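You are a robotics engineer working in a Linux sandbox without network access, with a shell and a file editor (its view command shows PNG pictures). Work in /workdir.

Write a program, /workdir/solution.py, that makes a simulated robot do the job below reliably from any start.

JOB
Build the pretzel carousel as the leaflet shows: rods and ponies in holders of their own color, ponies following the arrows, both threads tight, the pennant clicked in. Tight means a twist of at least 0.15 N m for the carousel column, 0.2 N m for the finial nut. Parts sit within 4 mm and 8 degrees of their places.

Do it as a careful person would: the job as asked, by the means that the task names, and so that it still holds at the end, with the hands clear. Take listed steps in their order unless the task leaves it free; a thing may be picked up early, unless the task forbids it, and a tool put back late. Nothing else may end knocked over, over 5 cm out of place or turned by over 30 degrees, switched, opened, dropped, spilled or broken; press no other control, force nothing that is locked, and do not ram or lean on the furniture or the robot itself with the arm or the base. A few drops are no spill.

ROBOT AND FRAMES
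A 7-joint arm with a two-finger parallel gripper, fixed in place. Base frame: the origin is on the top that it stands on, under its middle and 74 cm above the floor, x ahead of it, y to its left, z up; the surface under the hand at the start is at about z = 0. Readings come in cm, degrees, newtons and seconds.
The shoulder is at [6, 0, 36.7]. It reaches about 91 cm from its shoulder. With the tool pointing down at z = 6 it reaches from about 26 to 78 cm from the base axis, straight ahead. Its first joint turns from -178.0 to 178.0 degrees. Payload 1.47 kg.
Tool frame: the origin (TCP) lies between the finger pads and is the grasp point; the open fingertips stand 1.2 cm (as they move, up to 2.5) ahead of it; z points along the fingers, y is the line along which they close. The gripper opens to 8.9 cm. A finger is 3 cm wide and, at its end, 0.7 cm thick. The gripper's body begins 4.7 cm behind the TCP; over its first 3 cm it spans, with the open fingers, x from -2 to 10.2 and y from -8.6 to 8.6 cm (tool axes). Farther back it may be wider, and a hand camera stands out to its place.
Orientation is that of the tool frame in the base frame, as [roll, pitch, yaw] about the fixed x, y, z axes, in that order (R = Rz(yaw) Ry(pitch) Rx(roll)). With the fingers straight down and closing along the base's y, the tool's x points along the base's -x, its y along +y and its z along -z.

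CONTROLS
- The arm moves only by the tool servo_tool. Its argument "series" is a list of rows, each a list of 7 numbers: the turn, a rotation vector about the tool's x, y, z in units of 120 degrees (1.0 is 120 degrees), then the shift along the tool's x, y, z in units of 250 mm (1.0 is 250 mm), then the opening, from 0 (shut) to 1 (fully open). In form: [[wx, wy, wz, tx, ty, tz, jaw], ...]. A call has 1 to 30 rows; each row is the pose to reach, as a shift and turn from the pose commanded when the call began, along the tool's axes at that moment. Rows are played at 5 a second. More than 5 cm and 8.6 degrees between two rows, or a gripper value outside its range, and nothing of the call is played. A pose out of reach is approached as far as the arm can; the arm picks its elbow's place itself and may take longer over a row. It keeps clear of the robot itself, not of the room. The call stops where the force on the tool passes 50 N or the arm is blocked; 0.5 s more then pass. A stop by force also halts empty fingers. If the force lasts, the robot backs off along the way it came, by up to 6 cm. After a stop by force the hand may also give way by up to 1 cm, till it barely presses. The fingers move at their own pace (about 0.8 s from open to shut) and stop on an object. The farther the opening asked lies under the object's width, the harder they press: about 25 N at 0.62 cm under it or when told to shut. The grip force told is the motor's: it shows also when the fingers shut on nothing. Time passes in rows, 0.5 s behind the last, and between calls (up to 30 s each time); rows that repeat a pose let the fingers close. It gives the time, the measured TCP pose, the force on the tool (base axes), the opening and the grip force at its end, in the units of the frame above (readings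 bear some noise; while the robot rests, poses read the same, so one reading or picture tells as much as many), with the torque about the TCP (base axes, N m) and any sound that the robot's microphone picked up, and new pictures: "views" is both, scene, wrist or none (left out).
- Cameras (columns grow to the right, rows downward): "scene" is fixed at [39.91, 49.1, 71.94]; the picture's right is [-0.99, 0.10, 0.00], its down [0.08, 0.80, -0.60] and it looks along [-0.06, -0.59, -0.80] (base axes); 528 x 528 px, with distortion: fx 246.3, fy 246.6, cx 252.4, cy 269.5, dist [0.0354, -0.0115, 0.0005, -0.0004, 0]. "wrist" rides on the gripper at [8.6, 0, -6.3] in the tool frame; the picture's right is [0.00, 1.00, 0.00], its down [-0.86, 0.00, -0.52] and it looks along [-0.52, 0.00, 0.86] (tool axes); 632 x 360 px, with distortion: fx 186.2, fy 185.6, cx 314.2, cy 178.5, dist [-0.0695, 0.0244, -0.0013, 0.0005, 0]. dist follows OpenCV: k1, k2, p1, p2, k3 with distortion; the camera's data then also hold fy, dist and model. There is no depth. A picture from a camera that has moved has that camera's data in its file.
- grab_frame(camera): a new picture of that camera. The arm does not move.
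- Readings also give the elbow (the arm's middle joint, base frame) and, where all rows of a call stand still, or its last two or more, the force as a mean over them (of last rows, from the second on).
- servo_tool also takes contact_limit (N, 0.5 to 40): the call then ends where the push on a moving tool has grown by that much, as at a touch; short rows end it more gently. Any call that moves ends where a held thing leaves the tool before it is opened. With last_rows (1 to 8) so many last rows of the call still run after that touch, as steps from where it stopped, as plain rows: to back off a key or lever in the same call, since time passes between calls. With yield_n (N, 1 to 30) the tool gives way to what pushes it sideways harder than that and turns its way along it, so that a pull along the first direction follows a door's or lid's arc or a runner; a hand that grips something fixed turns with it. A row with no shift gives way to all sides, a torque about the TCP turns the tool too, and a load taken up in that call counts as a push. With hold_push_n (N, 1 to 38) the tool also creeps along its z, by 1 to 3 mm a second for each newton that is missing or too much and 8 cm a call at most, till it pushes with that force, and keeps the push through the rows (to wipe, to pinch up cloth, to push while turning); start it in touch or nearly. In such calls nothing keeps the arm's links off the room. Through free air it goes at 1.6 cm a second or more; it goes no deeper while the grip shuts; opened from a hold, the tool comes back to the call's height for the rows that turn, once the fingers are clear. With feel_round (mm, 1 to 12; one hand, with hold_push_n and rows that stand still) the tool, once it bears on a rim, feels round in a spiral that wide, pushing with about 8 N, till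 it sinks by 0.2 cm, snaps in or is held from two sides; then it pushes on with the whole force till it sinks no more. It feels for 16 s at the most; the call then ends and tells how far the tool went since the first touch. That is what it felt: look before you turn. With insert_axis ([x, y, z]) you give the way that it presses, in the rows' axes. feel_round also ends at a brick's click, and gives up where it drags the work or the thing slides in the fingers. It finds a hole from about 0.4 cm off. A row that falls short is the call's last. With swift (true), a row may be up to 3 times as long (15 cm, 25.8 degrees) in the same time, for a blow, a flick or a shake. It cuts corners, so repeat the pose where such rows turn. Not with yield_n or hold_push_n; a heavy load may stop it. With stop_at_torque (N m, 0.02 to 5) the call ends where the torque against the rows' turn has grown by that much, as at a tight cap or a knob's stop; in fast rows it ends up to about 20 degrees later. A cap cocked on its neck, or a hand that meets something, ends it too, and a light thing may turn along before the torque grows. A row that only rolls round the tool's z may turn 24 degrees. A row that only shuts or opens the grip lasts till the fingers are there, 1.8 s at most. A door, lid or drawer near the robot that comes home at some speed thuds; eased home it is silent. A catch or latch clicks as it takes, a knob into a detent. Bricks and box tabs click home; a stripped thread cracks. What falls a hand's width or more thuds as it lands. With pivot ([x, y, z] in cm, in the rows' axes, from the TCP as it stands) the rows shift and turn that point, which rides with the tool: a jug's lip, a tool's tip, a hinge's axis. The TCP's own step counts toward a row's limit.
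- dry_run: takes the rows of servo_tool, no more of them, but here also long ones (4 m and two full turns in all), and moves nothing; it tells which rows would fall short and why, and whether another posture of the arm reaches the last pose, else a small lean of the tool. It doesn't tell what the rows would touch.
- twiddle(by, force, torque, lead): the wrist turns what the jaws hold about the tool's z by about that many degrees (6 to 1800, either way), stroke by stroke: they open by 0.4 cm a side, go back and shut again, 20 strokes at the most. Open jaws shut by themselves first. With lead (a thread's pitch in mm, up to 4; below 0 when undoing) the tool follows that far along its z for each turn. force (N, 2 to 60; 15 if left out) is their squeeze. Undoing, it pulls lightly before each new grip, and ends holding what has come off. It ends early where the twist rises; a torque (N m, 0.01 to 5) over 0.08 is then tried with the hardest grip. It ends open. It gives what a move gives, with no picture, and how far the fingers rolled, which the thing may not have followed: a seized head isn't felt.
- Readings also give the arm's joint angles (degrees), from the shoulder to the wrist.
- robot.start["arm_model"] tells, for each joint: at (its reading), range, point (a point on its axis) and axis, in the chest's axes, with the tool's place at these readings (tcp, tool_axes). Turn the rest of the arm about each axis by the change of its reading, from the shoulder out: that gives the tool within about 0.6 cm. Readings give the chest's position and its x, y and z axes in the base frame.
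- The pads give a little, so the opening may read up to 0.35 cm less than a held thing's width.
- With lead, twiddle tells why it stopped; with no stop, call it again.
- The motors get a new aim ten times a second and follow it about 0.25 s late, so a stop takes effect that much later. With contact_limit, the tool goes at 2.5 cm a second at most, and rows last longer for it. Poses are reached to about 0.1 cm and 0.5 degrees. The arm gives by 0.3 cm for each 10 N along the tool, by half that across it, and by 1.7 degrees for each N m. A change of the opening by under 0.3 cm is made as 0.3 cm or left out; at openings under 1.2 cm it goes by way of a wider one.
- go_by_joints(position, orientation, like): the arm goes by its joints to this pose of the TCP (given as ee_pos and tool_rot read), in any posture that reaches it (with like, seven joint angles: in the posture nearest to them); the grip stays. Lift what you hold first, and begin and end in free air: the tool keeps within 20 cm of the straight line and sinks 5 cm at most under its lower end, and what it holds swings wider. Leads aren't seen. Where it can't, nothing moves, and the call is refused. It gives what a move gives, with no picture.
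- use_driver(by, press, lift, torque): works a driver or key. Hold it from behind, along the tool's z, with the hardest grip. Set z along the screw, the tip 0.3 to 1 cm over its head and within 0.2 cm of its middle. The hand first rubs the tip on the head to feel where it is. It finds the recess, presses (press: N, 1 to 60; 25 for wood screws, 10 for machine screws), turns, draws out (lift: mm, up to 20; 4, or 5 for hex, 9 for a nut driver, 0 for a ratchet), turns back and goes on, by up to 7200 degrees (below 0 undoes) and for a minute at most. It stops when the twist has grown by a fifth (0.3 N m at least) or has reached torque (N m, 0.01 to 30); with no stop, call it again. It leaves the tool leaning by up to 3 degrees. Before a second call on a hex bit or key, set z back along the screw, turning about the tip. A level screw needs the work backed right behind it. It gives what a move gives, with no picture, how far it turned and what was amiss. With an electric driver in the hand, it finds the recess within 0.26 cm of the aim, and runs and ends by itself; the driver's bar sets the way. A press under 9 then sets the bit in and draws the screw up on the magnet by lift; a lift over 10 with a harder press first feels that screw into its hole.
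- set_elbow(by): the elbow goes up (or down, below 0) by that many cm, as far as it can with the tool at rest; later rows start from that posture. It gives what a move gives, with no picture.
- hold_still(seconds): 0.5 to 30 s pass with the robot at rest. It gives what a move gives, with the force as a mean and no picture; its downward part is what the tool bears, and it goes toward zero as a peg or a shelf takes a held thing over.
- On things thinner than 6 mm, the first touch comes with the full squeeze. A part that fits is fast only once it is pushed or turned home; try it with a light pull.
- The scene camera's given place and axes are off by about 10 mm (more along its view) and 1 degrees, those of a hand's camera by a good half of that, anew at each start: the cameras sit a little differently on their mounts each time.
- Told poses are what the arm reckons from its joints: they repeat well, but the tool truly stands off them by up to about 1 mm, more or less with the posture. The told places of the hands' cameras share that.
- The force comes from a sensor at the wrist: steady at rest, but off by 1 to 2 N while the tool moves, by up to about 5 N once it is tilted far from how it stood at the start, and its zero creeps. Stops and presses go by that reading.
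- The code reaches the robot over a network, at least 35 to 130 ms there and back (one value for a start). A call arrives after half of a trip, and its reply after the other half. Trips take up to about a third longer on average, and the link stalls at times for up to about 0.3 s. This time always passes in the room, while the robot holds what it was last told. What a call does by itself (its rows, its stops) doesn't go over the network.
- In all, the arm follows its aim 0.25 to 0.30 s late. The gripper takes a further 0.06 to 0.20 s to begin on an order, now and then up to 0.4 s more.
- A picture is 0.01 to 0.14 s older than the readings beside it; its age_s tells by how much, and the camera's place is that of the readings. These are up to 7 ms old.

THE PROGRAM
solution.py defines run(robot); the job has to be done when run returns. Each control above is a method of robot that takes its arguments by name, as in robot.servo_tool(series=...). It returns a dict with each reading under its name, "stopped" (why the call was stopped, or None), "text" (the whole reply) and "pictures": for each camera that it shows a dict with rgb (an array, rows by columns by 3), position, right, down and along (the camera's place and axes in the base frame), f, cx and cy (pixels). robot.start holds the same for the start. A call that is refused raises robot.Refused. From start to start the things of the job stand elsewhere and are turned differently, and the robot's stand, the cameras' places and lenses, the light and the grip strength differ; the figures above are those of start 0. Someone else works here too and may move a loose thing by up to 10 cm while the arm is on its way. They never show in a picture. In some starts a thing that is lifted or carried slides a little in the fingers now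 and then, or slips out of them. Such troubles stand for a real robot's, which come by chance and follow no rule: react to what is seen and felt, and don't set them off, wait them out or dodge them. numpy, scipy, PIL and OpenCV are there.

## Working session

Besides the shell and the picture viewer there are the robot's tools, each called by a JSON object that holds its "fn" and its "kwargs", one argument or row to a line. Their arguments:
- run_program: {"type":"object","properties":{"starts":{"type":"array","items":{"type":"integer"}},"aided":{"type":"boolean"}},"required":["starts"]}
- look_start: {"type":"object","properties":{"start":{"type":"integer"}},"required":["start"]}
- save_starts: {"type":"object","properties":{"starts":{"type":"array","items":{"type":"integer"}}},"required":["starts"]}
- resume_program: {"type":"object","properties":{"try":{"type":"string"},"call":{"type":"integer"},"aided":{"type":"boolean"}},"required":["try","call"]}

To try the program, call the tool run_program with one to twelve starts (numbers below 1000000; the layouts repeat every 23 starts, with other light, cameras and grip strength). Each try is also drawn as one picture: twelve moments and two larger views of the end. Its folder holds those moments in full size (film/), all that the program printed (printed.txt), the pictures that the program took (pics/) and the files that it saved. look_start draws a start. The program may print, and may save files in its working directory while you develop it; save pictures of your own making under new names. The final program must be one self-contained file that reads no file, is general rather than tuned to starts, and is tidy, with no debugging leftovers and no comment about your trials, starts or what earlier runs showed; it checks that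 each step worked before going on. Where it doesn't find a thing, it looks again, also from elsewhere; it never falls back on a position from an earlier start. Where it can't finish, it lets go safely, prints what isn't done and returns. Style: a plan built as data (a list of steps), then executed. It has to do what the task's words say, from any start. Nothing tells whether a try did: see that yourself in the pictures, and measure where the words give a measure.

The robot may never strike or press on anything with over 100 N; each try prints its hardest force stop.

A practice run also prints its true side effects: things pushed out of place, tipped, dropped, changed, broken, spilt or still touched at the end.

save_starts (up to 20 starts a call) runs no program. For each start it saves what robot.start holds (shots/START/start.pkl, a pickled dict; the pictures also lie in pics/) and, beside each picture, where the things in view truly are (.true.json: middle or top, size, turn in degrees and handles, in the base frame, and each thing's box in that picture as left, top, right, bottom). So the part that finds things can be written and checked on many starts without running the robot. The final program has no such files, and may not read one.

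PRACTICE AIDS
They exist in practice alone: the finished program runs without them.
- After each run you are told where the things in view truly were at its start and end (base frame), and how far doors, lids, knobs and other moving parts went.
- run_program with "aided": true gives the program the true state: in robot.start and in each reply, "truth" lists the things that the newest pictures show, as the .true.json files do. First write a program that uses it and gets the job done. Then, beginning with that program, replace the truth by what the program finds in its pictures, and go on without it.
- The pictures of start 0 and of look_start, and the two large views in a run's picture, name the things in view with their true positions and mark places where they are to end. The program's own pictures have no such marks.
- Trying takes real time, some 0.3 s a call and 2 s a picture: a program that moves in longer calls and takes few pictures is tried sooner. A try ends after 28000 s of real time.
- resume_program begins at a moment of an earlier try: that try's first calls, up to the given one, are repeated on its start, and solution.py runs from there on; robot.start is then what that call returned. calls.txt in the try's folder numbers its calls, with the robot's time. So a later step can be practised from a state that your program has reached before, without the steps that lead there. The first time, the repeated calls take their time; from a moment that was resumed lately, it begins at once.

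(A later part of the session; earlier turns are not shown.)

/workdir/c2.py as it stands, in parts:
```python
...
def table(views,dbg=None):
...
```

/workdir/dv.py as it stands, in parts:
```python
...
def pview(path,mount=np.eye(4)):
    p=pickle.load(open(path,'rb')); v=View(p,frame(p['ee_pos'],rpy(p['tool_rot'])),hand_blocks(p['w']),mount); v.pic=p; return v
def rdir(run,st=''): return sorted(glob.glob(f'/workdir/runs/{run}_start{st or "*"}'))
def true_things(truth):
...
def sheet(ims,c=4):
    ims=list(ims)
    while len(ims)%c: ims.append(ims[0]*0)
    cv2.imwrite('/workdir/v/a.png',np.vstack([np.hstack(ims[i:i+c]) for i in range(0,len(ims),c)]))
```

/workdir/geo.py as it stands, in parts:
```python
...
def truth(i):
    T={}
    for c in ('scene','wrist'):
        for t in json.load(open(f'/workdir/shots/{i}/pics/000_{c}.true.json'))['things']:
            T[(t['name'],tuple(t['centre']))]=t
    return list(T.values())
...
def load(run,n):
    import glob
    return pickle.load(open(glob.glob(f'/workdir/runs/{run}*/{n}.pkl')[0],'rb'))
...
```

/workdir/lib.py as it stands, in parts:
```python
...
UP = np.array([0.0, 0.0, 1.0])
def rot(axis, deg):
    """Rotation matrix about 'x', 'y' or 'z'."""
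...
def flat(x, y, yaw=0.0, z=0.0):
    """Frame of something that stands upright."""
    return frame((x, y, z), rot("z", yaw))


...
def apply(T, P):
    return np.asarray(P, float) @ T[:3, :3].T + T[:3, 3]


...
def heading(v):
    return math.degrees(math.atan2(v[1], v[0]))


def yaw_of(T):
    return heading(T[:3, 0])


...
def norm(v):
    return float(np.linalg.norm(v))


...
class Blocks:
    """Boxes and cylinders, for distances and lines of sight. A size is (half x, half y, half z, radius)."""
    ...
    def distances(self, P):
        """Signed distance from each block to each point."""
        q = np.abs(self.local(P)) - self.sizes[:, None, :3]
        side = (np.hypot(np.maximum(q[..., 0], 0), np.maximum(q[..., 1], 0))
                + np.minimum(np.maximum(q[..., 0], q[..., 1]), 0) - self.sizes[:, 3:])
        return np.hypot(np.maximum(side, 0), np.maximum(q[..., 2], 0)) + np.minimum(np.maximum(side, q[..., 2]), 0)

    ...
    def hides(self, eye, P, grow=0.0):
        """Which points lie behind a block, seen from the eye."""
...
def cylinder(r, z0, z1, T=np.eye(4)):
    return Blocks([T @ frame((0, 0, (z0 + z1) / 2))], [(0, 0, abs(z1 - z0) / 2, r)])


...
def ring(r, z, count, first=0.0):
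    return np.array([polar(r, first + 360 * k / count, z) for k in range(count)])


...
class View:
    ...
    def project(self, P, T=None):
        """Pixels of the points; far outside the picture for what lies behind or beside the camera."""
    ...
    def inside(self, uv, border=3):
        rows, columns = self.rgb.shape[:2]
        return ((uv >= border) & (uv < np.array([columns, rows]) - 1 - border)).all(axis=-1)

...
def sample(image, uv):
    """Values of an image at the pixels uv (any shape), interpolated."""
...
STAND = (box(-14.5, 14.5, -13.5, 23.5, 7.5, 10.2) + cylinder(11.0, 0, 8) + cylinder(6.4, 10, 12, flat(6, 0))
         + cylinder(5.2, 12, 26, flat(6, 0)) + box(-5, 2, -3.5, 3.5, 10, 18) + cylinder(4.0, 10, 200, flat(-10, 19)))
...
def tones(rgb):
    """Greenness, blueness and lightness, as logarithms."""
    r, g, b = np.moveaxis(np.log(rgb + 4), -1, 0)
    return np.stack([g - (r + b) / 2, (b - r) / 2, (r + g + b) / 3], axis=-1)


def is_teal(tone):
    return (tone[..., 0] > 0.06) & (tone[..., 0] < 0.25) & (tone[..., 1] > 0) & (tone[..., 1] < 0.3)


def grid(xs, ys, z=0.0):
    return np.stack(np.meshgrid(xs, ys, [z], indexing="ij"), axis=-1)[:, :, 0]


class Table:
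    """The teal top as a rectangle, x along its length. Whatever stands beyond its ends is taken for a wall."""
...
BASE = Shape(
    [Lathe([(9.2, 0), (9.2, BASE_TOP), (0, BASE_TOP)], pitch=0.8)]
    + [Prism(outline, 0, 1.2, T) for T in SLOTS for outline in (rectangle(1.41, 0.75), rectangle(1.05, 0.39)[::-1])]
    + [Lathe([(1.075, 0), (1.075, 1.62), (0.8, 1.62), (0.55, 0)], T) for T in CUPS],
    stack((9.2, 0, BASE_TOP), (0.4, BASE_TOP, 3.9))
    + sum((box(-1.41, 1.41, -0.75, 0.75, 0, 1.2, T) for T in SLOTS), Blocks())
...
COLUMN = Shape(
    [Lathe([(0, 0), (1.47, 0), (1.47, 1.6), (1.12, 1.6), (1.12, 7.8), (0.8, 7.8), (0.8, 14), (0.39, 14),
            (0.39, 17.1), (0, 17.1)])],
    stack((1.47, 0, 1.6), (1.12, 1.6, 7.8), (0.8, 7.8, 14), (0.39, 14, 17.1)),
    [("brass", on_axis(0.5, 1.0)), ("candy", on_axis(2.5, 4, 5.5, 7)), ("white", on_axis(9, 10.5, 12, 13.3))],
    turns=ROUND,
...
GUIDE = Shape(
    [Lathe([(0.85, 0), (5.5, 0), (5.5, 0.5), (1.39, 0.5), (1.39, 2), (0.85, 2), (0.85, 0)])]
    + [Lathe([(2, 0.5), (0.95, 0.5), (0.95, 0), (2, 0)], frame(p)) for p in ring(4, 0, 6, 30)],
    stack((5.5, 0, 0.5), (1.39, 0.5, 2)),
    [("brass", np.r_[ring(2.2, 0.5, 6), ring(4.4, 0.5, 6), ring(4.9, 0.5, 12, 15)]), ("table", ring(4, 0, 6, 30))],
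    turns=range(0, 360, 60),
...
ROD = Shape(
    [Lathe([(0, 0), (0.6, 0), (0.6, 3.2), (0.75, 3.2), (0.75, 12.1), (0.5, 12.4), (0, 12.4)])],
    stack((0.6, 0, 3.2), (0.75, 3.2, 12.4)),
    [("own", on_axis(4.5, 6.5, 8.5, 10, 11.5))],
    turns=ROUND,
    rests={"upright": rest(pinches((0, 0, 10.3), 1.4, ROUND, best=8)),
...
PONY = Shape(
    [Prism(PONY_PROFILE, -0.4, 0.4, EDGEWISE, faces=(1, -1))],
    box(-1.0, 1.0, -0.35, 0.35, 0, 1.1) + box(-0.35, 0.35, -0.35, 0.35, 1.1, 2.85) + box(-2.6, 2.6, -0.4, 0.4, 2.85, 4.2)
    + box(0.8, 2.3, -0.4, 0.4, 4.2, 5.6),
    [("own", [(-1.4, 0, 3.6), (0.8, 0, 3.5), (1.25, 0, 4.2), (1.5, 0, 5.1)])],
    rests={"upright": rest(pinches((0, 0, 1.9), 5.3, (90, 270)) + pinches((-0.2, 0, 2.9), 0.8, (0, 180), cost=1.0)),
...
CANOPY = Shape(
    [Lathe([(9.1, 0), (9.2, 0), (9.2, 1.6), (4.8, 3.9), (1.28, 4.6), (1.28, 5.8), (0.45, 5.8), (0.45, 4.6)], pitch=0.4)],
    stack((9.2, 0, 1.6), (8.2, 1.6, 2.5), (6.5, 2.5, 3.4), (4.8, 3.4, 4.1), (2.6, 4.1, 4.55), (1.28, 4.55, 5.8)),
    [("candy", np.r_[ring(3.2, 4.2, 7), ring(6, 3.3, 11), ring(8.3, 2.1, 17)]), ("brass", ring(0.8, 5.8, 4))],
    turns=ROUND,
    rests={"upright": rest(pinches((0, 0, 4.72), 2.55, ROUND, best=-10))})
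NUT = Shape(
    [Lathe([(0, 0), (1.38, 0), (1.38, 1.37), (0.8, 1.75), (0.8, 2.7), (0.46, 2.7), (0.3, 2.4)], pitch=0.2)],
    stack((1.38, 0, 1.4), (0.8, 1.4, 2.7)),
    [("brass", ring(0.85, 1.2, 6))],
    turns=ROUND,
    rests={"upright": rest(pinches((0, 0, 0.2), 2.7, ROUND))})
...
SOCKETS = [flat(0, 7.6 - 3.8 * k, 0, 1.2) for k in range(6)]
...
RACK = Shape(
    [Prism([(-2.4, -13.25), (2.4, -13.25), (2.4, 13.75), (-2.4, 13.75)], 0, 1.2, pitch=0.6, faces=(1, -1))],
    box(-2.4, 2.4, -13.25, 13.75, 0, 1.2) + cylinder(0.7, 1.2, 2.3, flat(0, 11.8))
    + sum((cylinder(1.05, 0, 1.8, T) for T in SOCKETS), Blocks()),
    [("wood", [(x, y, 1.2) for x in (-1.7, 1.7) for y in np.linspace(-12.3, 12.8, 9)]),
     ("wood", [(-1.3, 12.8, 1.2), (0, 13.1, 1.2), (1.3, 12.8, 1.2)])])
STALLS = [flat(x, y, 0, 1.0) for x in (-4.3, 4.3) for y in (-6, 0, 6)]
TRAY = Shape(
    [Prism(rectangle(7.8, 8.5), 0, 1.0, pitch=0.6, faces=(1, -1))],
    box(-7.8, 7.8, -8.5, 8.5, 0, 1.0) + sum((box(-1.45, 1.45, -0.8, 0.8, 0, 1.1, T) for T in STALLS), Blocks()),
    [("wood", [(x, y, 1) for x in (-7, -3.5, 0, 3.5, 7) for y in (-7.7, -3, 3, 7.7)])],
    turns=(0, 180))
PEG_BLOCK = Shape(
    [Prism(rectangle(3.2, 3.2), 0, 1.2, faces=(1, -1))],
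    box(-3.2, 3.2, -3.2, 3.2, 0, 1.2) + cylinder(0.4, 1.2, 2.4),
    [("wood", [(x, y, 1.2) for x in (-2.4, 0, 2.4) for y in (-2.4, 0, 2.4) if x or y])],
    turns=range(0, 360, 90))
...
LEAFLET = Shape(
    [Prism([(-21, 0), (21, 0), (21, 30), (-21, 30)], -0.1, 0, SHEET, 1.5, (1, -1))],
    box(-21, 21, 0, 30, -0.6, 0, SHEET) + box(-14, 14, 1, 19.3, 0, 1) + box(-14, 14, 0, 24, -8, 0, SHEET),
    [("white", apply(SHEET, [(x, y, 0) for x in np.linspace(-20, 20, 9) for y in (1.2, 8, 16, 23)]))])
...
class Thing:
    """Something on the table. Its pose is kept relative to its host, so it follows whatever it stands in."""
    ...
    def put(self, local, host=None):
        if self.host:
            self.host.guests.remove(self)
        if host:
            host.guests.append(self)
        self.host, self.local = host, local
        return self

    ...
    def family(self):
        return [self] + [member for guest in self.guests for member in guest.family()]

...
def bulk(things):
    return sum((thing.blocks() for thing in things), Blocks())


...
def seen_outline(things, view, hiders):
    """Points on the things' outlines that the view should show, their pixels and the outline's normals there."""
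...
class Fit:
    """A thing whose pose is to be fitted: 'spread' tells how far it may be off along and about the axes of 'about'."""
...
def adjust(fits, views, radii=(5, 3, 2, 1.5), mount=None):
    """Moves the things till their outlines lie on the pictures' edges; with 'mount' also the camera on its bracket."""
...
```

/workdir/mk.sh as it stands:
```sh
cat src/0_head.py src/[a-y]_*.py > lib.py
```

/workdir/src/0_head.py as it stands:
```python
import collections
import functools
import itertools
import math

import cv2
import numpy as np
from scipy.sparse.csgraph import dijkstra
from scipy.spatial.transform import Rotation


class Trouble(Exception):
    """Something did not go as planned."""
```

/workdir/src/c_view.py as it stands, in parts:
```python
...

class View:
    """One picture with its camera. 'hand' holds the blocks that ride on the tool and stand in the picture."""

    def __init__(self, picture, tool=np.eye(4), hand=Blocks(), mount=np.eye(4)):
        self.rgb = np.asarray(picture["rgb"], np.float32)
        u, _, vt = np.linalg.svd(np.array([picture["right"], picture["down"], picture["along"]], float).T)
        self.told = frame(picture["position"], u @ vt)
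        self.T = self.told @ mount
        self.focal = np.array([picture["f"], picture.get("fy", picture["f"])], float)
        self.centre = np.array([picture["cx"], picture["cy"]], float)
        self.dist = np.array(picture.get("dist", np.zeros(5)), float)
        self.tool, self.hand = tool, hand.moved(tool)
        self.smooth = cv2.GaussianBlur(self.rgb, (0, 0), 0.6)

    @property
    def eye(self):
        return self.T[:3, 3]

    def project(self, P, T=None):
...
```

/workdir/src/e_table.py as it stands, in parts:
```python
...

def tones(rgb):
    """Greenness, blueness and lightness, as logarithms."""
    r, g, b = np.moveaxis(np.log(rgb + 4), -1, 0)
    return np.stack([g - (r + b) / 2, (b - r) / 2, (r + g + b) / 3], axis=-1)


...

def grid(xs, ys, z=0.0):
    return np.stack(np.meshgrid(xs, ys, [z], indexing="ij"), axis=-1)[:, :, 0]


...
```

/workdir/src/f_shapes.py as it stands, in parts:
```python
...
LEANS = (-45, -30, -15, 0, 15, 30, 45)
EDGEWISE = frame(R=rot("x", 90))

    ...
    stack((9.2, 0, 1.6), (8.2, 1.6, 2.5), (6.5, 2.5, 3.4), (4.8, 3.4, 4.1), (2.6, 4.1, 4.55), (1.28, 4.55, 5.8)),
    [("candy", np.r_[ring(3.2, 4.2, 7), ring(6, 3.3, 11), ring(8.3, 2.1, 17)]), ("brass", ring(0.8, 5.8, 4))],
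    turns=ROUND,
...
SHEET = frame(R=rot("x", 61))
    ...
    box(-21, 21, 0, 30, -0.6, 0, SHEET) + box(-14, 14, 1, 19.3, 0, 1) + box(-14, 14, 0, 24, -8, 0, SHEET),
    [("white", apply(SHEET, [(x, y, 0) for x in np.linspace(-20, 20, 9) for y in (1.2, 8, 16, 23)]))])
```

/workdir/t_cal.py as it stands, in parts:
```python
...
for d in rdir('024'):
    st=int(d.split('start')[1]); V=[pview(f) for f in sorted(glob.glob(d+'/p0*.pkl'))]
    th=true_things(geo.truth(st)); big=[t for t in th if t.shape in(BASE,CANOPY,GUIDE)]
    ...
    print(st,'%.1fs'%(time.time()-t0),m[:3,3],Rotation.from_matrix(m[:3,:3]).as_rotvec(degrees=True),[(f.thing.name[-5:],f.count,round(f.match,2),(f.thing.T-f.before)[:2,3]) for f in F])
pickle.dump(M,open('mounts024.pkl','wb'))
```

```bash
cd /workdir && cat >> dv.py <<'E'
def true_holders(th):
    rods=[t for t in th if t.shape is ROD]; pk=np.mean([t.T[:3,3] for t in rods if t.colour=='pink'],0); wh=np.mean([t.T[:3,3] for t in rods if t.colour=='white'],0)
    c=(pk+wh)/2+(wh-pk)/11.4*(-1.9); rack=Thing('rack',RACK).put(flat(c[0],c[1],heading(pk-wh)-90))
    po=[t for t in th if t.shape is PONY]; c=np.mean([t.T[:3,3] for t in po],0); tray=Thing('tray',TRAY).put(flat(c[0],c[1],yaw_of(po[0].T)))
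    return rack,tray
def full_truth(st):
    T=geo.truth(st%23); o={}
    for t in T: o[(t['name'],tuple(np.round(t['centre'],0)))]=t
    return list(o.values())
E
cat > t_col.py <<'E'
from dv import *
M=pickle.load(open('mounts024.pkl','rb')); S=collections.defaultdict(list)
for d in rdir('024'):
    st=int(d.split('start')[1]); V=[pview(f,M[st]) for f in sorted(glob.glob(d+'/p0*.pkl'))]
    th=true_things(full_truth(st)); th+=true_holders(th); tab=Table(V); row=[]
    for v in V:
        tn=tones(v.smooth); G=apply(tab.T,grid(np.arange(-56,57,2.),np.arange(-36,37,2.)).reshape(-1,3)); uv=v.project(G); t=sample(tn,uv[v.inside(uv)]); t=t[is_teal(t)]
        ref=np.median(t,0); row.append(ref); S['table']+=list(t[::20]-ref)
        for x in th:
            for c,P in x.shape.spots:
                P=apply(x.T,P); uv=v.project(P); ok=v.inside(uv)&~(v.hand+STAND+bulk([o for o in th if o is not x])).hides(v.eye,P,.3)
                k=(x.colour+x.name[-4:] if c=='own' else c+x.name[-4:]); S[k]+=list(sample(tn,uv[ok])-ref)
    print(st,*row)
im=np.full((700,1500,3),255,np.uint8); rng=np.random.default_rng(1)
for i,(k,L) in enumerate(sorted(S.items())):
    L=np.array(L); col=cv2.cvtColor(np.uint8([[[i*47%180,255,140+110*(i%2)]]]),cv2.COLOR_HSV2BGR)[0,0].tolist()
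    print(k,len(L),np.percentile(L,[10,50,90],axis=0).T.round(2).tolist())
    for g,b,l in L[rng.permutation(len(L))[:250]]:
        cv2.circle(im,(int(520+b*520),int(300-g*600)),2,col,-1); cv2.circle(im,(int(1270+b*520),int(330-l*250)),2,col,-1)
    cv2.putText(im,k,(5,20+i*18),0,.5,col)
cv2.imwrite('v/a.png',im)
E
python t_col.py
```

```text
2 [0.14 0.11 4.54] [0.14 0.12 4.51] [0.14 0.11 4.62] [0.14 0.11 4.67] [0.14 0.11 4.78] [0.14 0.11 4.59]
20 [0.11 0.06 5.06] [0.11 0.06 5.06] [0.11 0.05 4.95] [0.1  0.05 5.24] [0.11 0.06 5.14] [0.12 0.07 5.16]
29 [0.14 0.12 4.7 ] [0.14 0.12 4.8 ] [0.13 0.12 4.83] [0.14 0.12 4.78] [0.14 0.12 4.72] [0.15 0.12 4.74]
3 [0.15 0.12 4.91] [0.14 0.11 4.93] [0.14 0.12 5.03] [0.14 0.12 4.98] [0.15 0.13 4.83] [0.15 0.12 4.86]
37 [0.11 0.12 4.68] [0.12 0.12 4.77] [0.11 0.11 4.95] [0.1  0.11 5.  ] [0.11 0.12 4.86] [0.11 0.12 4.75]
41 [0.14 0.08 5.08] [0.14 0.08 5.02] [0.14 0.08 5.01] [0.14 0.08 5.06] [0.15 0.09 5.01] [0.15 0.09 4.95]
56 [0.14 0.12 4.95] [0.14 0.12 4.83] [0.14 0.12 4.85] [0.13 0.12 4.98] [0.14 0.11 4.82] [0.14 0.11 4.86]
7 [0.13 0.1  5.01] [0.12 0.1  5.05] [0.13 0.1  4.88] [0.13 0.1  4.79] [0.12 0.1  4.94] [0.14 0.11 4.83]
bluepony 161 [[-0.11, -0.09, -0.07], [0.0, 0.09, 0.13], [-0.04, 0.13, 0.24]]
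brasslumn 66 [[-0.08, 0.14, 0.21], [-0.7, -0.56, -0.3], [-0.39, 0.0, 0.35]]
brassnopy 97 [[-0.05, 0.04, 0.08], [-0.5, -0.43, -0.33], [0.11, 0.23, 0.39]]
brassuide 737 [[-0.01, 0.05, 0.14], [-0.64, -0.5, -0.4], [-0.17, 0.02, 0.22]]
brownbase 767 [[-0.19, -0.16, -0.13], [-0.42, -0.34, -0.26], [-0.78, -0.59, -0.3]]
candybase 381 [[-0.41, -0.15, -0.12], [-0.33, -0.24, -0.17], [-0.34, -0.06, 0.18]]
candylumn 127 [[-0.28, -0.17, -0.12], [-0.26, -0.19, -0.15], [0.23, 0.39, 0.54]]
candynopy 819 [[-0.42, -0.23, -0.12], [-0.28, -0.18, -0.11], [0.25, 0.45, 0.61]]
paintbase 376 [[-0.41, -0.12, 0.12], [-0.55, -0.09, 0.07], [-0.31, -0.11, 0.07]]
pink rod 415 [[-0.45, -0.38, -0.32], [-0.32, -0.28, -0.24], [-0.22, 0.05, 0.26]]
purplepony 167 [[-0.44, -0.4, -0.31], [-0.12, -0.07, -0.04], [-0.18, 0.08, 0.22]]
table 2020 [[-0.02, -0.0, 0.02], [-0.02, 0.0, 0.02], [-0.26, -0.0, 0.17]]
tableuide 191 [[-0.03, -0.01, 0.01], [-0.12, -0.05, -0.02], [-0.29, -0.1, 0.07]]
white rod 433 [[-0.19, -0.15, -0.12], [-0.23, -0.19, -0.15], [-0.04, 0.27, 0.48]]
whitelumn 122 [[-0.13, -0.12, -0.1], [-0.19, -0.16, -0.14], [0.28, 0.43, 0.55]]
woodrack 482 [[-0.07, -0.05, -0.03], [-0.44, -0.39, -0.34], [-0.26, -0.1, 0.07]]
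woodtray 344 [[-0.06, -0.05, -0.03], [-0.42, -0.37, -0.34], [-0.17, -0.02, 0.12]]
yellowpony 166 [[0.07, 0.18, 0.27], [-0.67, -0.59, -0.45], [-0.13, 0.12, 0.25]]
```

View /workdir/v/a.png

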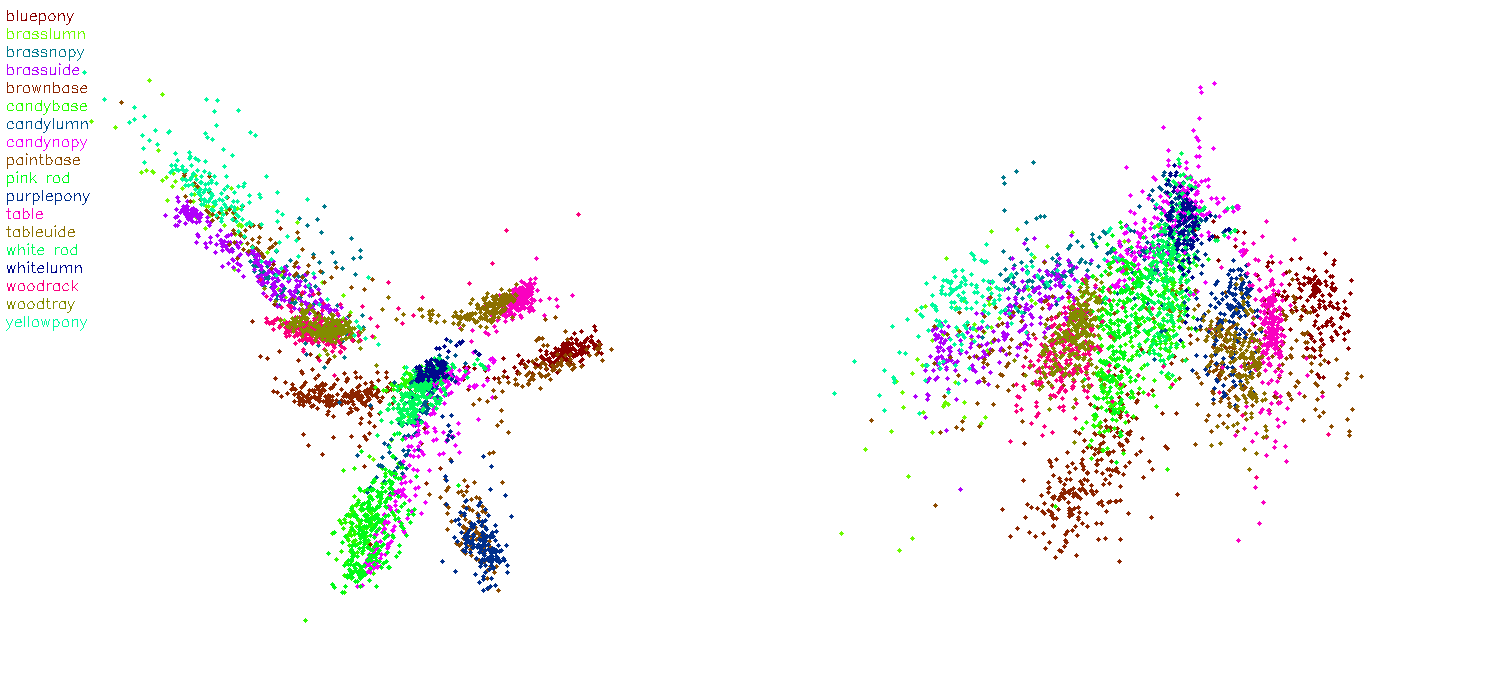

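```bash
cd /workdir && cat > src/h_search.py <<'E'
# ---------------------------------------------------------------- finding things by their colours

# Relative to the table top: two ends of a stretch in (greenness, blueness), its width, and bounds of lightness.
COLOURS = {"table": ((0.0, 0.01), (-0.015, -0.06), 0.04, -9, 9),
           "white": ((-0.11, -0.14), (-0.16, -0.21), 0.045, -0.15, 9),
           "pink": ((-0.29, -0.22), (-0.46, -0.32), 0.05, -0.5, 9),
           "candy": ((-0.11, -0.14), (-0.46, -0.32), 0.05, -0.3, 9),
           "brown": ((-0.15, -0.25), (-0.17, -0.47), 0.05, -9, -0.25),
           "wood": ((-0.05, -0.33), (-0.05, -0.45), 0.04, -0.7, 9),
           "brass": ((0.0, -0.43), (0.28, -0.85), 0.06, -9, 9),
           "yellow": ((0.05, -0.42), (0.33, -0.8), 0.07, -9, 9),
           "blue": ((-0.12, 0.0), (-0.07, 0.17), 0.04, -9, 9),
           "purple": ((-0.3, -0.1), (-0.47, -0.04), 0.05, -9, 9),
           "green": ((0.12, 0.05), (0.45, 0.35), 0.08, -9, 9)}
ROD_COLOURS = ("pink", "white")
PONY_COLOURS = ("blue", "yellow", "purple")
CELL = 0.5


def likeness(tone, colour):
    """From 0 to 1: how well tones, taken relative to the table's, agree with a named colour."""
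    if colour == "paint":
        return np.max([likeness(tone, one) for one in PONY_COLOURS], axis=0)
    a, b, width, darkest, lightest = COLOURS[colour]
    d, stretch = tone[..., :2] - a, np.subtract(b, a)
    d = d - np.clip(d @ stretch / (stretch @ stretch), 0, 1)[..., None] * stretch
    beyond = np.maximum(0, np.maximum(darkest - tone[..., 2], tone[..., 2] - lightest))
    return np.exp(-0.5 * ((d ** 2).sum(axis=-1) / width ** 2 + (beyond / 0.12) ** 2)).astype(np.float32)


def colour_spots(things):
    """The things' coloured points in the base frame, by colour."""
    spots = collections.defaultdict(list)
    for thing in things:
        for k, (colour, P) in enumerate(thing.shape.spots):
            spots[thing.colour if colour == "own" else colour, id(thing.shape), k].append(apply(thing.T, P))
    return [(key[0], np.concatenate(P)) for key, P in spots.items()]


def agreement(colour, P, views, hiders):
    """Mean likeness to a colour of those points that the views show; None if they show none."""
    values = []
    for view in views:
        uv = view.project(P)
        shown = view.inside(uv) & ~(hiders + view.hand).hides(view.eye, P, 0.15)
        values += list(likeness(sample(view.tone, uv[shown]), colour))
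    return float(np.mean(values)) if values else None


class Chart:
    """What several views show over the table, as layers of colour at any height."""

    def __init__(self, table, views, hiders):
        self.table, self.views, self.layers = table, views, {}
        self.border = 50
        self.cells = grid(*(np.arange(-h - self.border * CELL, h + self.border * CELL, CELL) for h in table.half))
        self.clear = []
        for view in views:
            rows, columns = view.rgb.shape[:2]
            rays = view.rays(grid(np.arange(2, columns, 4), np.arange(2, rows, 4))[..., :2])
            ends = view.eye + rays * (view.eye[2] / np.maximum(-rays[:, 2:], 0.2))
            hidden = (view.hand + hiders).hides(view.eye, ends, 0.4).reshape(-1, len(range(2, rows, 4))).T
            self.clear.append(cv2.resize(1 - hidden.astype(np.float32), (columns, rows)))

    @functools.lru_cache(maxsize=None)
    def pixels(self, z):
        P = apply(self.table.T, self.cells + z * UP)
        UV = [view.project(P).astype(np.float32) for view in self.views]
        return [(uv, view.inside(uv) * sample(clear, uv)) for view, clear, uv in zip(self.views, self.clear, UV)]

    def layer(self, colour, z):
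        if (colour, z) not in self.layers:
            total, weight = 0.02, 0.1
            for k, (view, (uv, shown)) in enumerate(zip(self.views, self.pixels(z))):
                if (colour, None, k) not in self.layers:
                    self.layers[colour, None, k] = likeness(view.tone, colour)
                total, weight = total + shown * sample(self.layers[colour, None, k], uv), weight + shown
            self.layers[colour, z] = (total / weight).astype(np.float32)
        return self.layers[colour, z]

    def scores(self, spots, yaw):
        """How well the spots, turned by yaw, fit with their origin at each cell of the table."""
        b = self.border
        rows, columns = np.array(self.cells.shape[:2]) - 2 * b
        score = 1.0
        for colour, P in spots:
            total = np.zeros((rows, columns), np.float32)
            for (i, j, _), z in zip(np.round(P @ rot("z", yaw).T / CELL).astype(int) + b, np.round(P[:, 2] * 2) / 2):
                total += self.layer(colour, z)[i:i + rows, j:j + columns]
            score = score * (total / len(P) + (0.25 if colour == "table" else 0.03))
        return score ** (1 / len(spots))

    def search(self, thing, rest, taken, near=None):
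        """The best pose for a thing that lies that way, with its guests, off the taken blocks: (score, pose)."""
        before, thing.local = thing.local, thing.shape.rests[rest].pose
        spots, blocks = colour_spots(thing.family()), thing.blocks()
        thing.local = before
        around = grid(np.arange(-23, 23, 0.4), np.arange(-23, 23, 0.4)).reshape(-1, 3)
        apart = np.min([blocks.distances(around + z * UP).min(axis=0) for z in (0.4, 1.2)], axis=0)
        around = around[np.abs(apart - 1.2) < 0.2]
        spots.append(("table", around[np.argsort(np.arctan2(around[:, 1], around[:, 0]))][::max(1, len(around) // 28)]))
        places = apply(self.table.T, self.cells[self.border:-self.border, self.border:-self.border])
        allowed = taken.distances(places.reshape(-1, 3) + 0.8 * UP).min(axis=0).reshape(places.shape[:2]) > 0.3
        if near is not None:
            allowed &= np.linalg.norm((places - near)[..., :2], axis=-1) < 16
        period = 360 / len(thing.shape.turns) if rest == "upright" else 360
        count = math.ceil(math.radians(period) * max(np.abs(P[:, :2]).max() for _, P in spots) / 0.8)
        best = (0.0, None)
        for yaw in np.arange(count) * period / count:
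            score = self.scores(spots, yaw) * allowed
            k = np.unravel_index(np.argmax(score), score.shape)
            if score[k] > best[0]:
                best = (float(score[k]), flat(*places[k][:2], yaw_of(self.table.T) + yaw) @ thing.shape.rests[rest].pose)
        return best


E
python - <<'E'
s=open('/workdir/src/c_view.py').read()
s=s.replace('''        self.smooth = cv2.GaussianBlur(self.rgb, (0, 0), 0.6)
''','''        self.smooth = cv2.GaussianBlur(self.rgb, (0, 0), 0.6)
        tone = tones(self.smooth)
        teal = is_teal(tone)
        self.teal = np.median(tone[teal], axis=0) if teal.mean() > 0.05 else teal_before
        self.tone = (tone - self.teal).astype(np.float32)
''').replace("hand=Blocks(), mount=np.eye(4)):","hand=Blocks(), mount=np.eye(4), teal_before=(0.13, 0.11, 4.85)):")
e=open('/workdir/src/e_table.py').read()
a=e.index('def tones'); b=e.index('def grid')
s=s.replace('class View:',e[a:b]+'class View:')
open('/workdir/src/c_view.py','w').write(s); open('/workdir/src/e_table.py','w').write(e[:a]+e[b:])
E
sh mk.sh; cat > t_find.py <<'E'
from dv import *
ims=[]
for d in rdir(sys.argv[1]):
    st=int(d.split('start')[1]); V=[pview(f) for f in sorted(glob.glob(d+'/p0*.pkl'))[:6]]
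    th=true_things(full_truth(st)); th+=true_holders(th); t0=time.time(); tab=Table(V)
    rack=Thing('rack',RACK); tray=Thing('tray',TRAY)
    for T in SOCKETS: Thing('rod',ROD,'candy').put(T,rack)
    for T in STALLS: Thing('pony',PONY,'paint').put(T,tray)
    found=[]; out=[]; ch=Chart(tab,V,STAND); taken=cylinder(11,0,8)
    for t in [Thing('base',BASE),Thing('canopy',CANOPY),Thing('leaflet',LEAFLET),rack,tray,Thing('guide',GUIDE),Thing('peg',PEG_BLOCK),Thing('column',COLUMN),Thing('nut',NUT)]:
        s,T=ch.search(t,t.rest,taken); t.put(T); found.append(t); taken+=t.blocks()
        e=[norm((x.T-t.T)[:2,3]) for x in th if x.shape is t.shape]
        out.append('%s %.2f %s'%(t.name[:4],s,'%.1f'%e[0] if e else ''))
        if t.name=='canopy':
            m=adjust([Fit(x,(1,1,0,0,0,5),hiders=STAND) for x in found],V,(8,6,4,2.5,1.5),np.eye(4)); ch=Chart(tab,V,STAND)
        if t.name=='leaflet':
            adjust([Fit(t,(2,2,0,0,0,5),hiders=STAND)],V,(10,6,4,2.5)); ch=Chart(tab,V,STAND+t.blocks())
    print(st,tab.half.round(1),'%.1fs'%(time.time()-t0),' | '.join(out))
    v=max(V,key=lambda v:sum(len(seen_outline([t],v,STAND)[0])>10 for t in found)*1000+len(seen_outline([found[2]],v,STAND)[0])); im=cv2.resize(v.rgb.astype(np.uint8)[:,:,::-1],None,fx=1.25,fy=1.25)
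    for q in seen_outline(found,v,STAND)[1]: cv2.circle(im,tuple((q*1.25).round().astype(int)),1,(0,0,255),-1)
    ims.append(im)
sheet(ims,2)
E
python t_find.py 024
```

```text
2 [60.  40.5] 4.2s base 0.66 0.5 | cano 0.83 0.3 | leaf 0.74  | rack 0.80 0.4 | tray 0.82 0.1 | guid 0.95 0.1 | peg 0.92  | colu 0.86 0.8 | nut 0.92 
20 [59.4 39.6] 4.1s base 0.67 0.3 | cano 0.45 81.7 | leaf 0.79  | rack 0.83 0.3 | tray 0.45 8.9 | guid 1.06 0.2 | peg 0.76  | colu 0.87 0.4 | nut 0.83 
29 [61.1 41.3] 4.6s base 0.72 0.5 | cano 0.86 0.9 | leaf 0.90  | rack 0.86 0.1 | tray 0.80 0.4 | guid 1.00 0.3 | peg 0.95  | colu 0.94 0.4 | nut 0.94 
3 [60. 40.] 4.4s base 0.71 0.2 | cano 0.74 0.9 | leaf 0.75  | rack 0.80 0.1 | tray 0.82 0.4 | guid 0.91 0.4 | peg 1.03  | colu 0.92 0.3 | nut 0.83 
37 [59.4 40. ] 4.4s base 0.67 0.4 | cano 0.77 0.8 | leaf 0.77  | rack 0.80 0.3 | tray 0.90 0.2 | guid 0.99 0.1 | peg 1.06  | colu 0.88 0.7 | nut 0.90 
41 [61.  40.9] 4.7s base 0.71 0.6 | cano 0.80 0.8 | leaf 0.75  | rack 0.81 0.2 | tray 0.87 0.2 | guid 0.97 0.3 | peg 0.98  | colu 0.90 1.1 | nut 0.76 
56 [59. 40.] 4.5s base 0.71 0.8 | cano 0.71 0.7 | leaf 0.81  | rack 0.81 0.1 | tray 0.89 0.6 | guid 1.00 0.3 | peg 1.08  | colu 0.97 0.9 | nut 0.96 
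7 [60. 40.] 4.1s base 0.73 0.2 | cano 0.80 0.6 | leaf 0.80  | rack 0.82 0.4 | tray 0.88 0.2 | guid 0.94 0.3 | peg 1.06  | colu 0.96 0.5 | nut 0.88 
```

View /workdir/v/a.png

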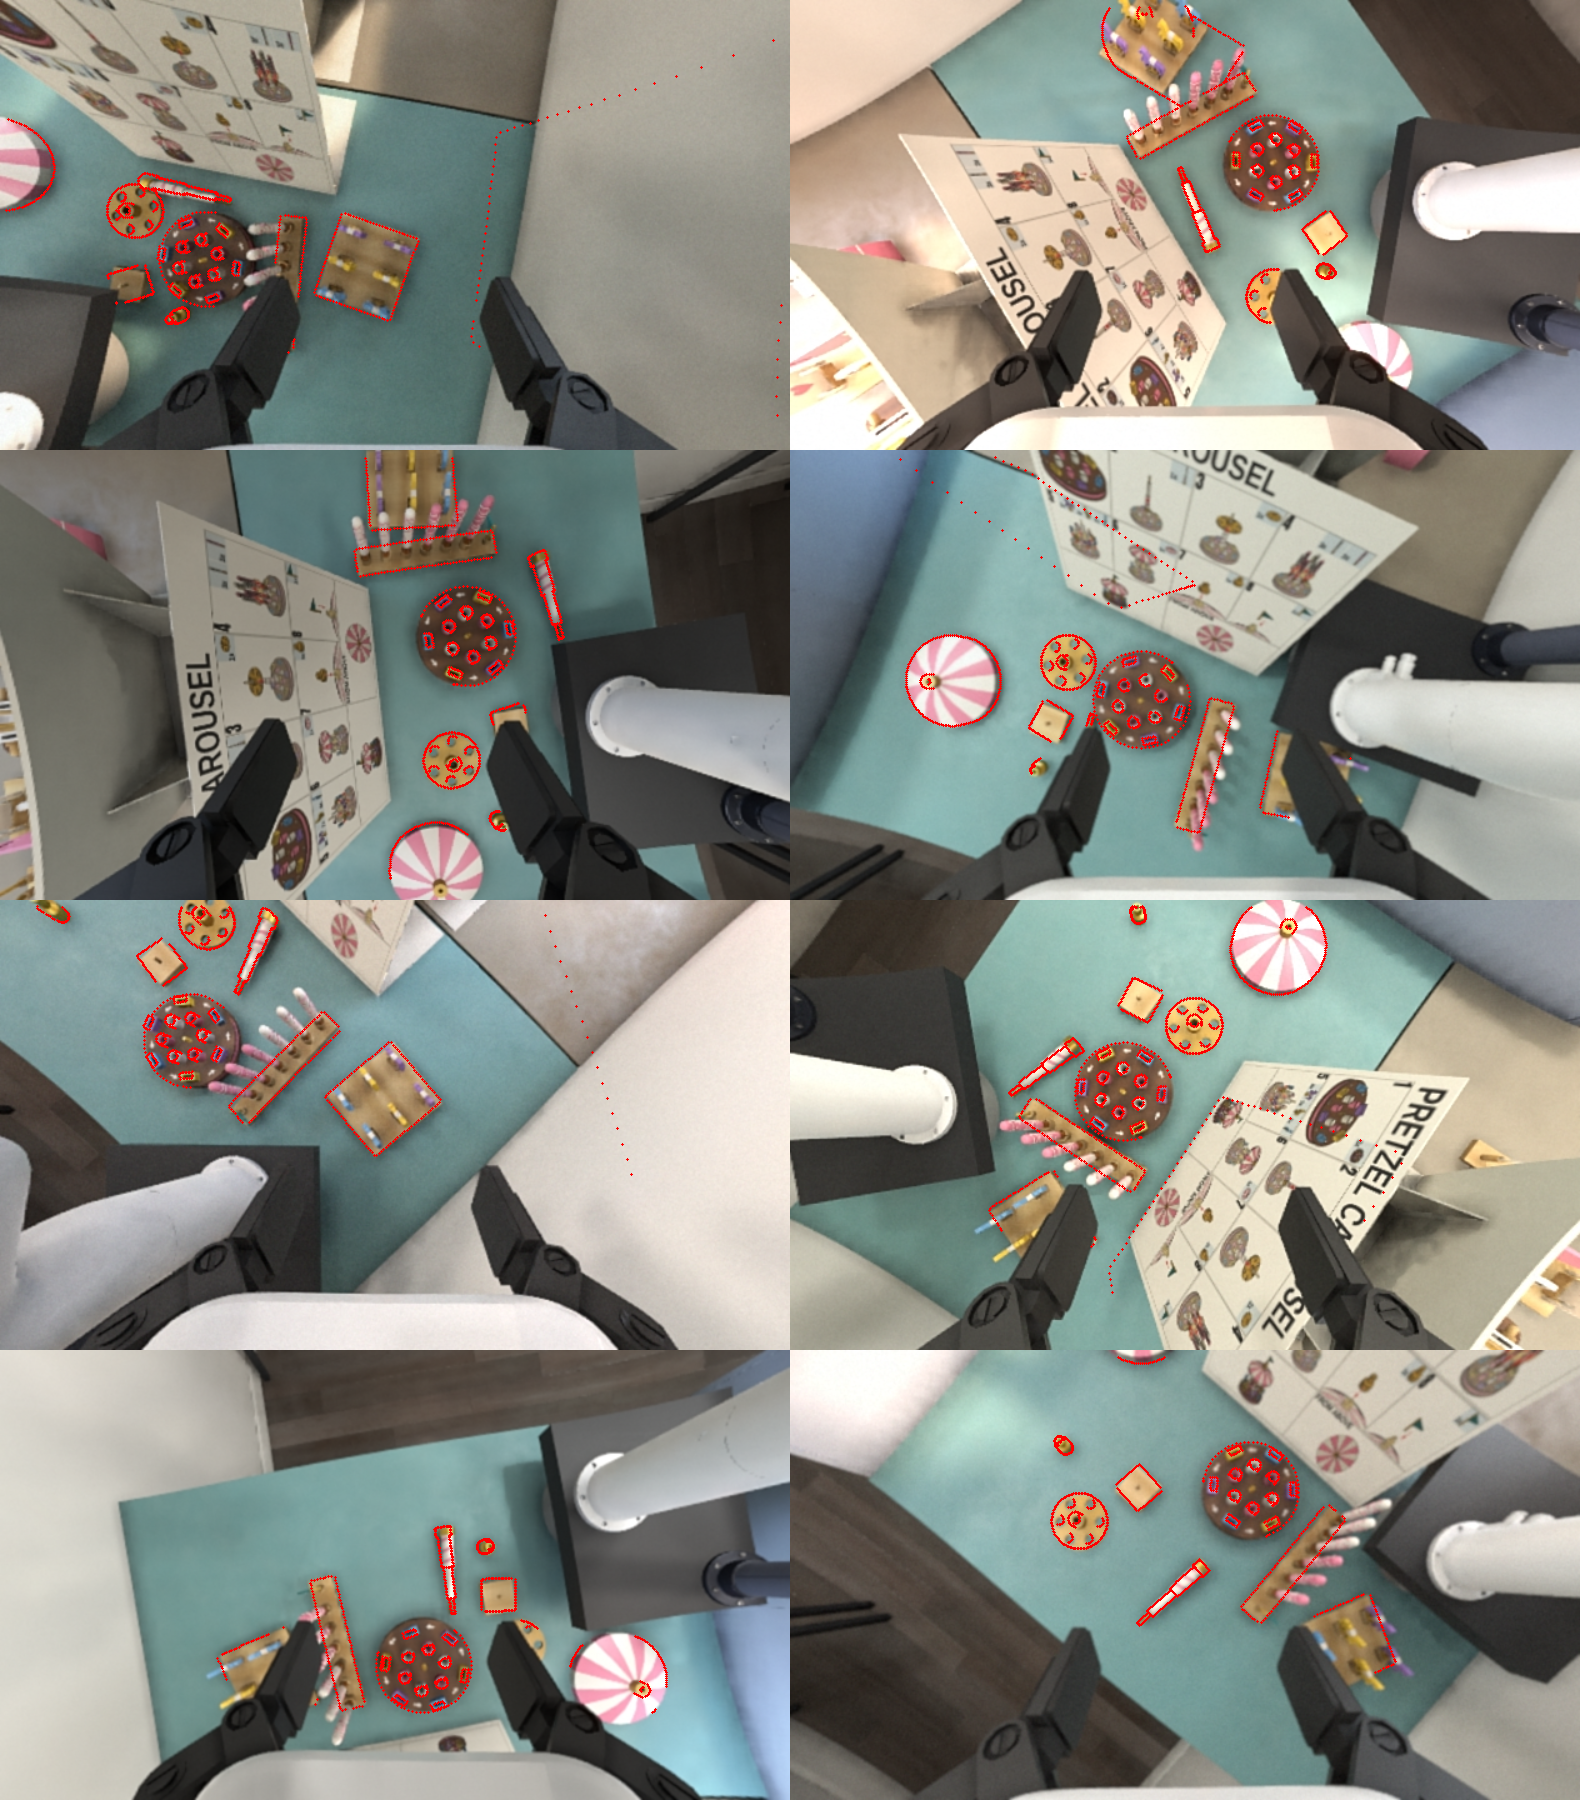

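```bash
cd /workdir && python - <<'E'
s=open('src/h_search.py').read()
a=s.index('# Relative to'); b=s.index('def colour_spots')
s=s[:a]+'''# Relative to the table top: the two ends of a stretch in (greenness, blueness), and bounds of lightness.
COLOURS = {"table": ((0.0, 0.02), (-0.015, -0.05), -9, 9),
           "white": ((-0.11, -0.08), (-0.16, -0.21), -0.15, 9),
           "pink": ((-0.27, -0.2), (-0.48, -0.33), -0.5, 9),
           "brown": ((-0.15, -0.25), (-0.17, -0.47), -9, -0.25),
           "wood": ((-0.05, -0.3), (-0.05, -0.43), -0.7, 9),
           "yellow": ((0.02, -0.43), (0.32, -0.85), -9, 9),
           "blue": ((-0.11, 0.04), (-0.07, 0.2), -9, 9),
           "purple": ((-0.3, -0.08), (-0.48, -0.04), -9, 9),
           "green": ((0.12, 0.03), (0.45, 0.35), -9, 9),
           "dark": ((-0.13, -0.1), (-0.15, -0.15), -9, -0.7)}
MIXED = {"candy": ROD_COLOURS, "paint": PONY_COLOURS, "brass": ("yellow",)}
CELL = 0.5


def likenesses(tone):
    """From 0 to 1 for each named colour: how well tones, taken relative to the table's, agree with it."""
    apart = {}
    for colour, (a, b, darkest, lightest) in COLOURS.items():
        d, stretch = tone[..., :2] - np.float32(a), np.float32(b) - np.float32(a)
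        d -= np.clip(d @ stretch / (stretch @ stretch), 0, 1)[..., None] * stretch
        beyond = np.maximum(0, np.maximum(darkest - tone[..., 2], tone[..., 2] - lightest))
        apart[colour] = (d[..., 0] ** 2 + d[..., 1] ** 2) / 0.045 ** 2 + (beyond / 0.12) ** 2
    nearest = np.min(list(apart.values()), axis=0)
    likeness = {colour: np.exp(0.44 * nearest - 0.5 * d) for colour, d in apart.items()}
    return likeness | {name: np.max([likeness[c] for c in colours], axis=0) for name, colours in MIXED.items()}


'''+s[b:]
s=s.replace("likeness(sample(view.tone, uv[shown]), colour)","likenesses(sample(view.tone, uv[shown]))[colour]")
a=s.index('    def layer('); b=s.index('    def scores(')
s=s[:a]+'''    def layer(self, colour, z):
        if (colour, z) not in self.layers:
            total, weight = 0.02, 0.1
            for colours, (uv, shown) in zip(self.colours, self.pixels(z)):
                total, weight = total + shown * sample(colours[colour], uv), weight + shown
            self.layers[colour, z] = (total / weight).astype(np.float32)
        return self.layers[colour, z]

'''+s[b:]
s=s.replace('''        self.clear = []
''','''        self.layers["inside", 0] = (np.abs(self.cells[..., :2]) < table.half).all(axis=-1).astype(np.float32)
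        self.colours, self.clear = [likenesses(view.tone) for view in views], []
''')
s=s.replace('''            score = score * (total / len(P) + (0.25 if colour == "table" else 0.03))''','''            score = score * (total / len(P) + 0.03)''')
s=s.replace('''            self.layers[colour, z] = (total / weight).astype(np.float32)''','''            self.layers[colour, z] = (total / weight).astype(np.float32)''')
s=s.replace('spots.append(("table", around','spots.append(("around", around')
s=s.replace('''    def layer(self, colour, z):
''','''    def layer(self, colour, z):
        if colour == "around":
            return 0.25 + 0.75 * self.layer("table", z)
''')
open('src/h_search.py','w').write(s)
s=open('src/f_shapes.py').read()
s=s.replace('''EDGEWISE =''','''ROD_COLOURS = ("pink", "white")
PONY_COLOURS = ("blue", "yellow", "purple")
EDGEWISE =''')
s=s.replace('''    [("white", apply(SHEET, [(x, y, 0) for x in np.linspace(-20, 20, 9) for y in (1.2, 8, 16, 23)]))])''','''    [("white", apply(SHEET, [(x, y, 0) for x in np.linspace(-20, 20, 9) for y in rows])) for rows in ((1.2,), (9, 18, 28))]
    + [("white", apply(SHEET, [(x, y, 0) for y in (1.2, 4, 7)])) for x in (-20, 20)]
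    + [("table", [(x, -1.2, 0) for x in np.linspace(-20, 20, 9)]), ("inside", [(-12, 15, 0), (12, 15, 0)])])''')
s=s.replace('''    [("candy", np.r_[ring(3.2, 4.2, 7), ring(6, 3.3, 11), ring(8.3, 2.1, 17)]), ("brass", ring(0.8, 5.8, 4))],''','''    [("candy", np.r_[ring(3.2, 4.2, 7), ring(6, 3.3, 11)]), ("candy", ring(8.3, 2.1, 17)), ("pink", ring(7, 2.8, 21)),
     ("brass", ring(0.8, 5.8, 4))],''')
open('src/f_shapes.py','w').write(s)
E
sh mk.sh; python t_find.py 024
```

```text
2 [60.  40.5] 5.1s base 0.76 0.5 | cano 0.79 0.3 | leaf 0.89  | rack 0.87 0.3 | tray 0.82 0.1 | guid 0.87 0.1 | peg 0.93  | colu 0.92 0.9 | nut 0.93 
20 [59.4 39.6] 4.9s base 0.77 0.3 | cano 0.62 0.4 | leaf 0.89  | rack 0.88 0.3 | tray 0.83 0.2 | guid 0.95 0.2 | peg 0.96  | colu 0.96 1.1 | nut 0.93 
29 [61.1 41.3] 5.1s base 0.81 0.5 | cano 0.79 0.9 | leaf 0.89  | rack 0.89 0.4 | tray 0.81 0.4 | guid 0.93 0.3 | peg 0.94  | colu 0.95 0.8 | nut 0.96 
3 [60. 40.] 5.0s base 0.77 0.5 | cano 0.72 1.9 | leaf 0.90  | rack 0.87 0.1 | tray 0.84 0.4 | guid 0.85 0.4 | peg 0.99  | colu 0.96 0.3 | nut 0.95 
37 [59.4 40. ] 4.9s base 0.74 0.2 | cano 0.74 1.5 | leaf 0.88  | rack 0.85 0.3 | tray 0.90 0.2 | guid 0.93 0.1 | peg 1.00  | colu 0.95 0.6 | nut 0.96 
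41 [61.  40.9] 5.0s base 0.75 0.6 | cano 0.80 0.9 | leaf 0.89  | rack 0.86 0.2 | tray 0.89 0.2 | guid 0.92 0.3 | peg 1.00  | colu 0.92 1.1 | nut 0.92 
56 [59. 40.] 4.7s base 0.80 0.8 | cano 0.73 1.3 | leaf 0.92  | rack 0.85 0.1 | tray 0.89 0.6 | guid 0.93 0.3 | peg 1.01  | colu 0.97 0.9 | nut 0.97 
7 [60. 40.] 5.1s base 0.84 0.2 | cano 0.76 0.6 | leaf 0.90  | rack 0.87 0.4 | tray 0.87 0.2 | guid 0.88 0.3 | peg 1.01  | colu 0.98 0.5 | nut 0.95 
```

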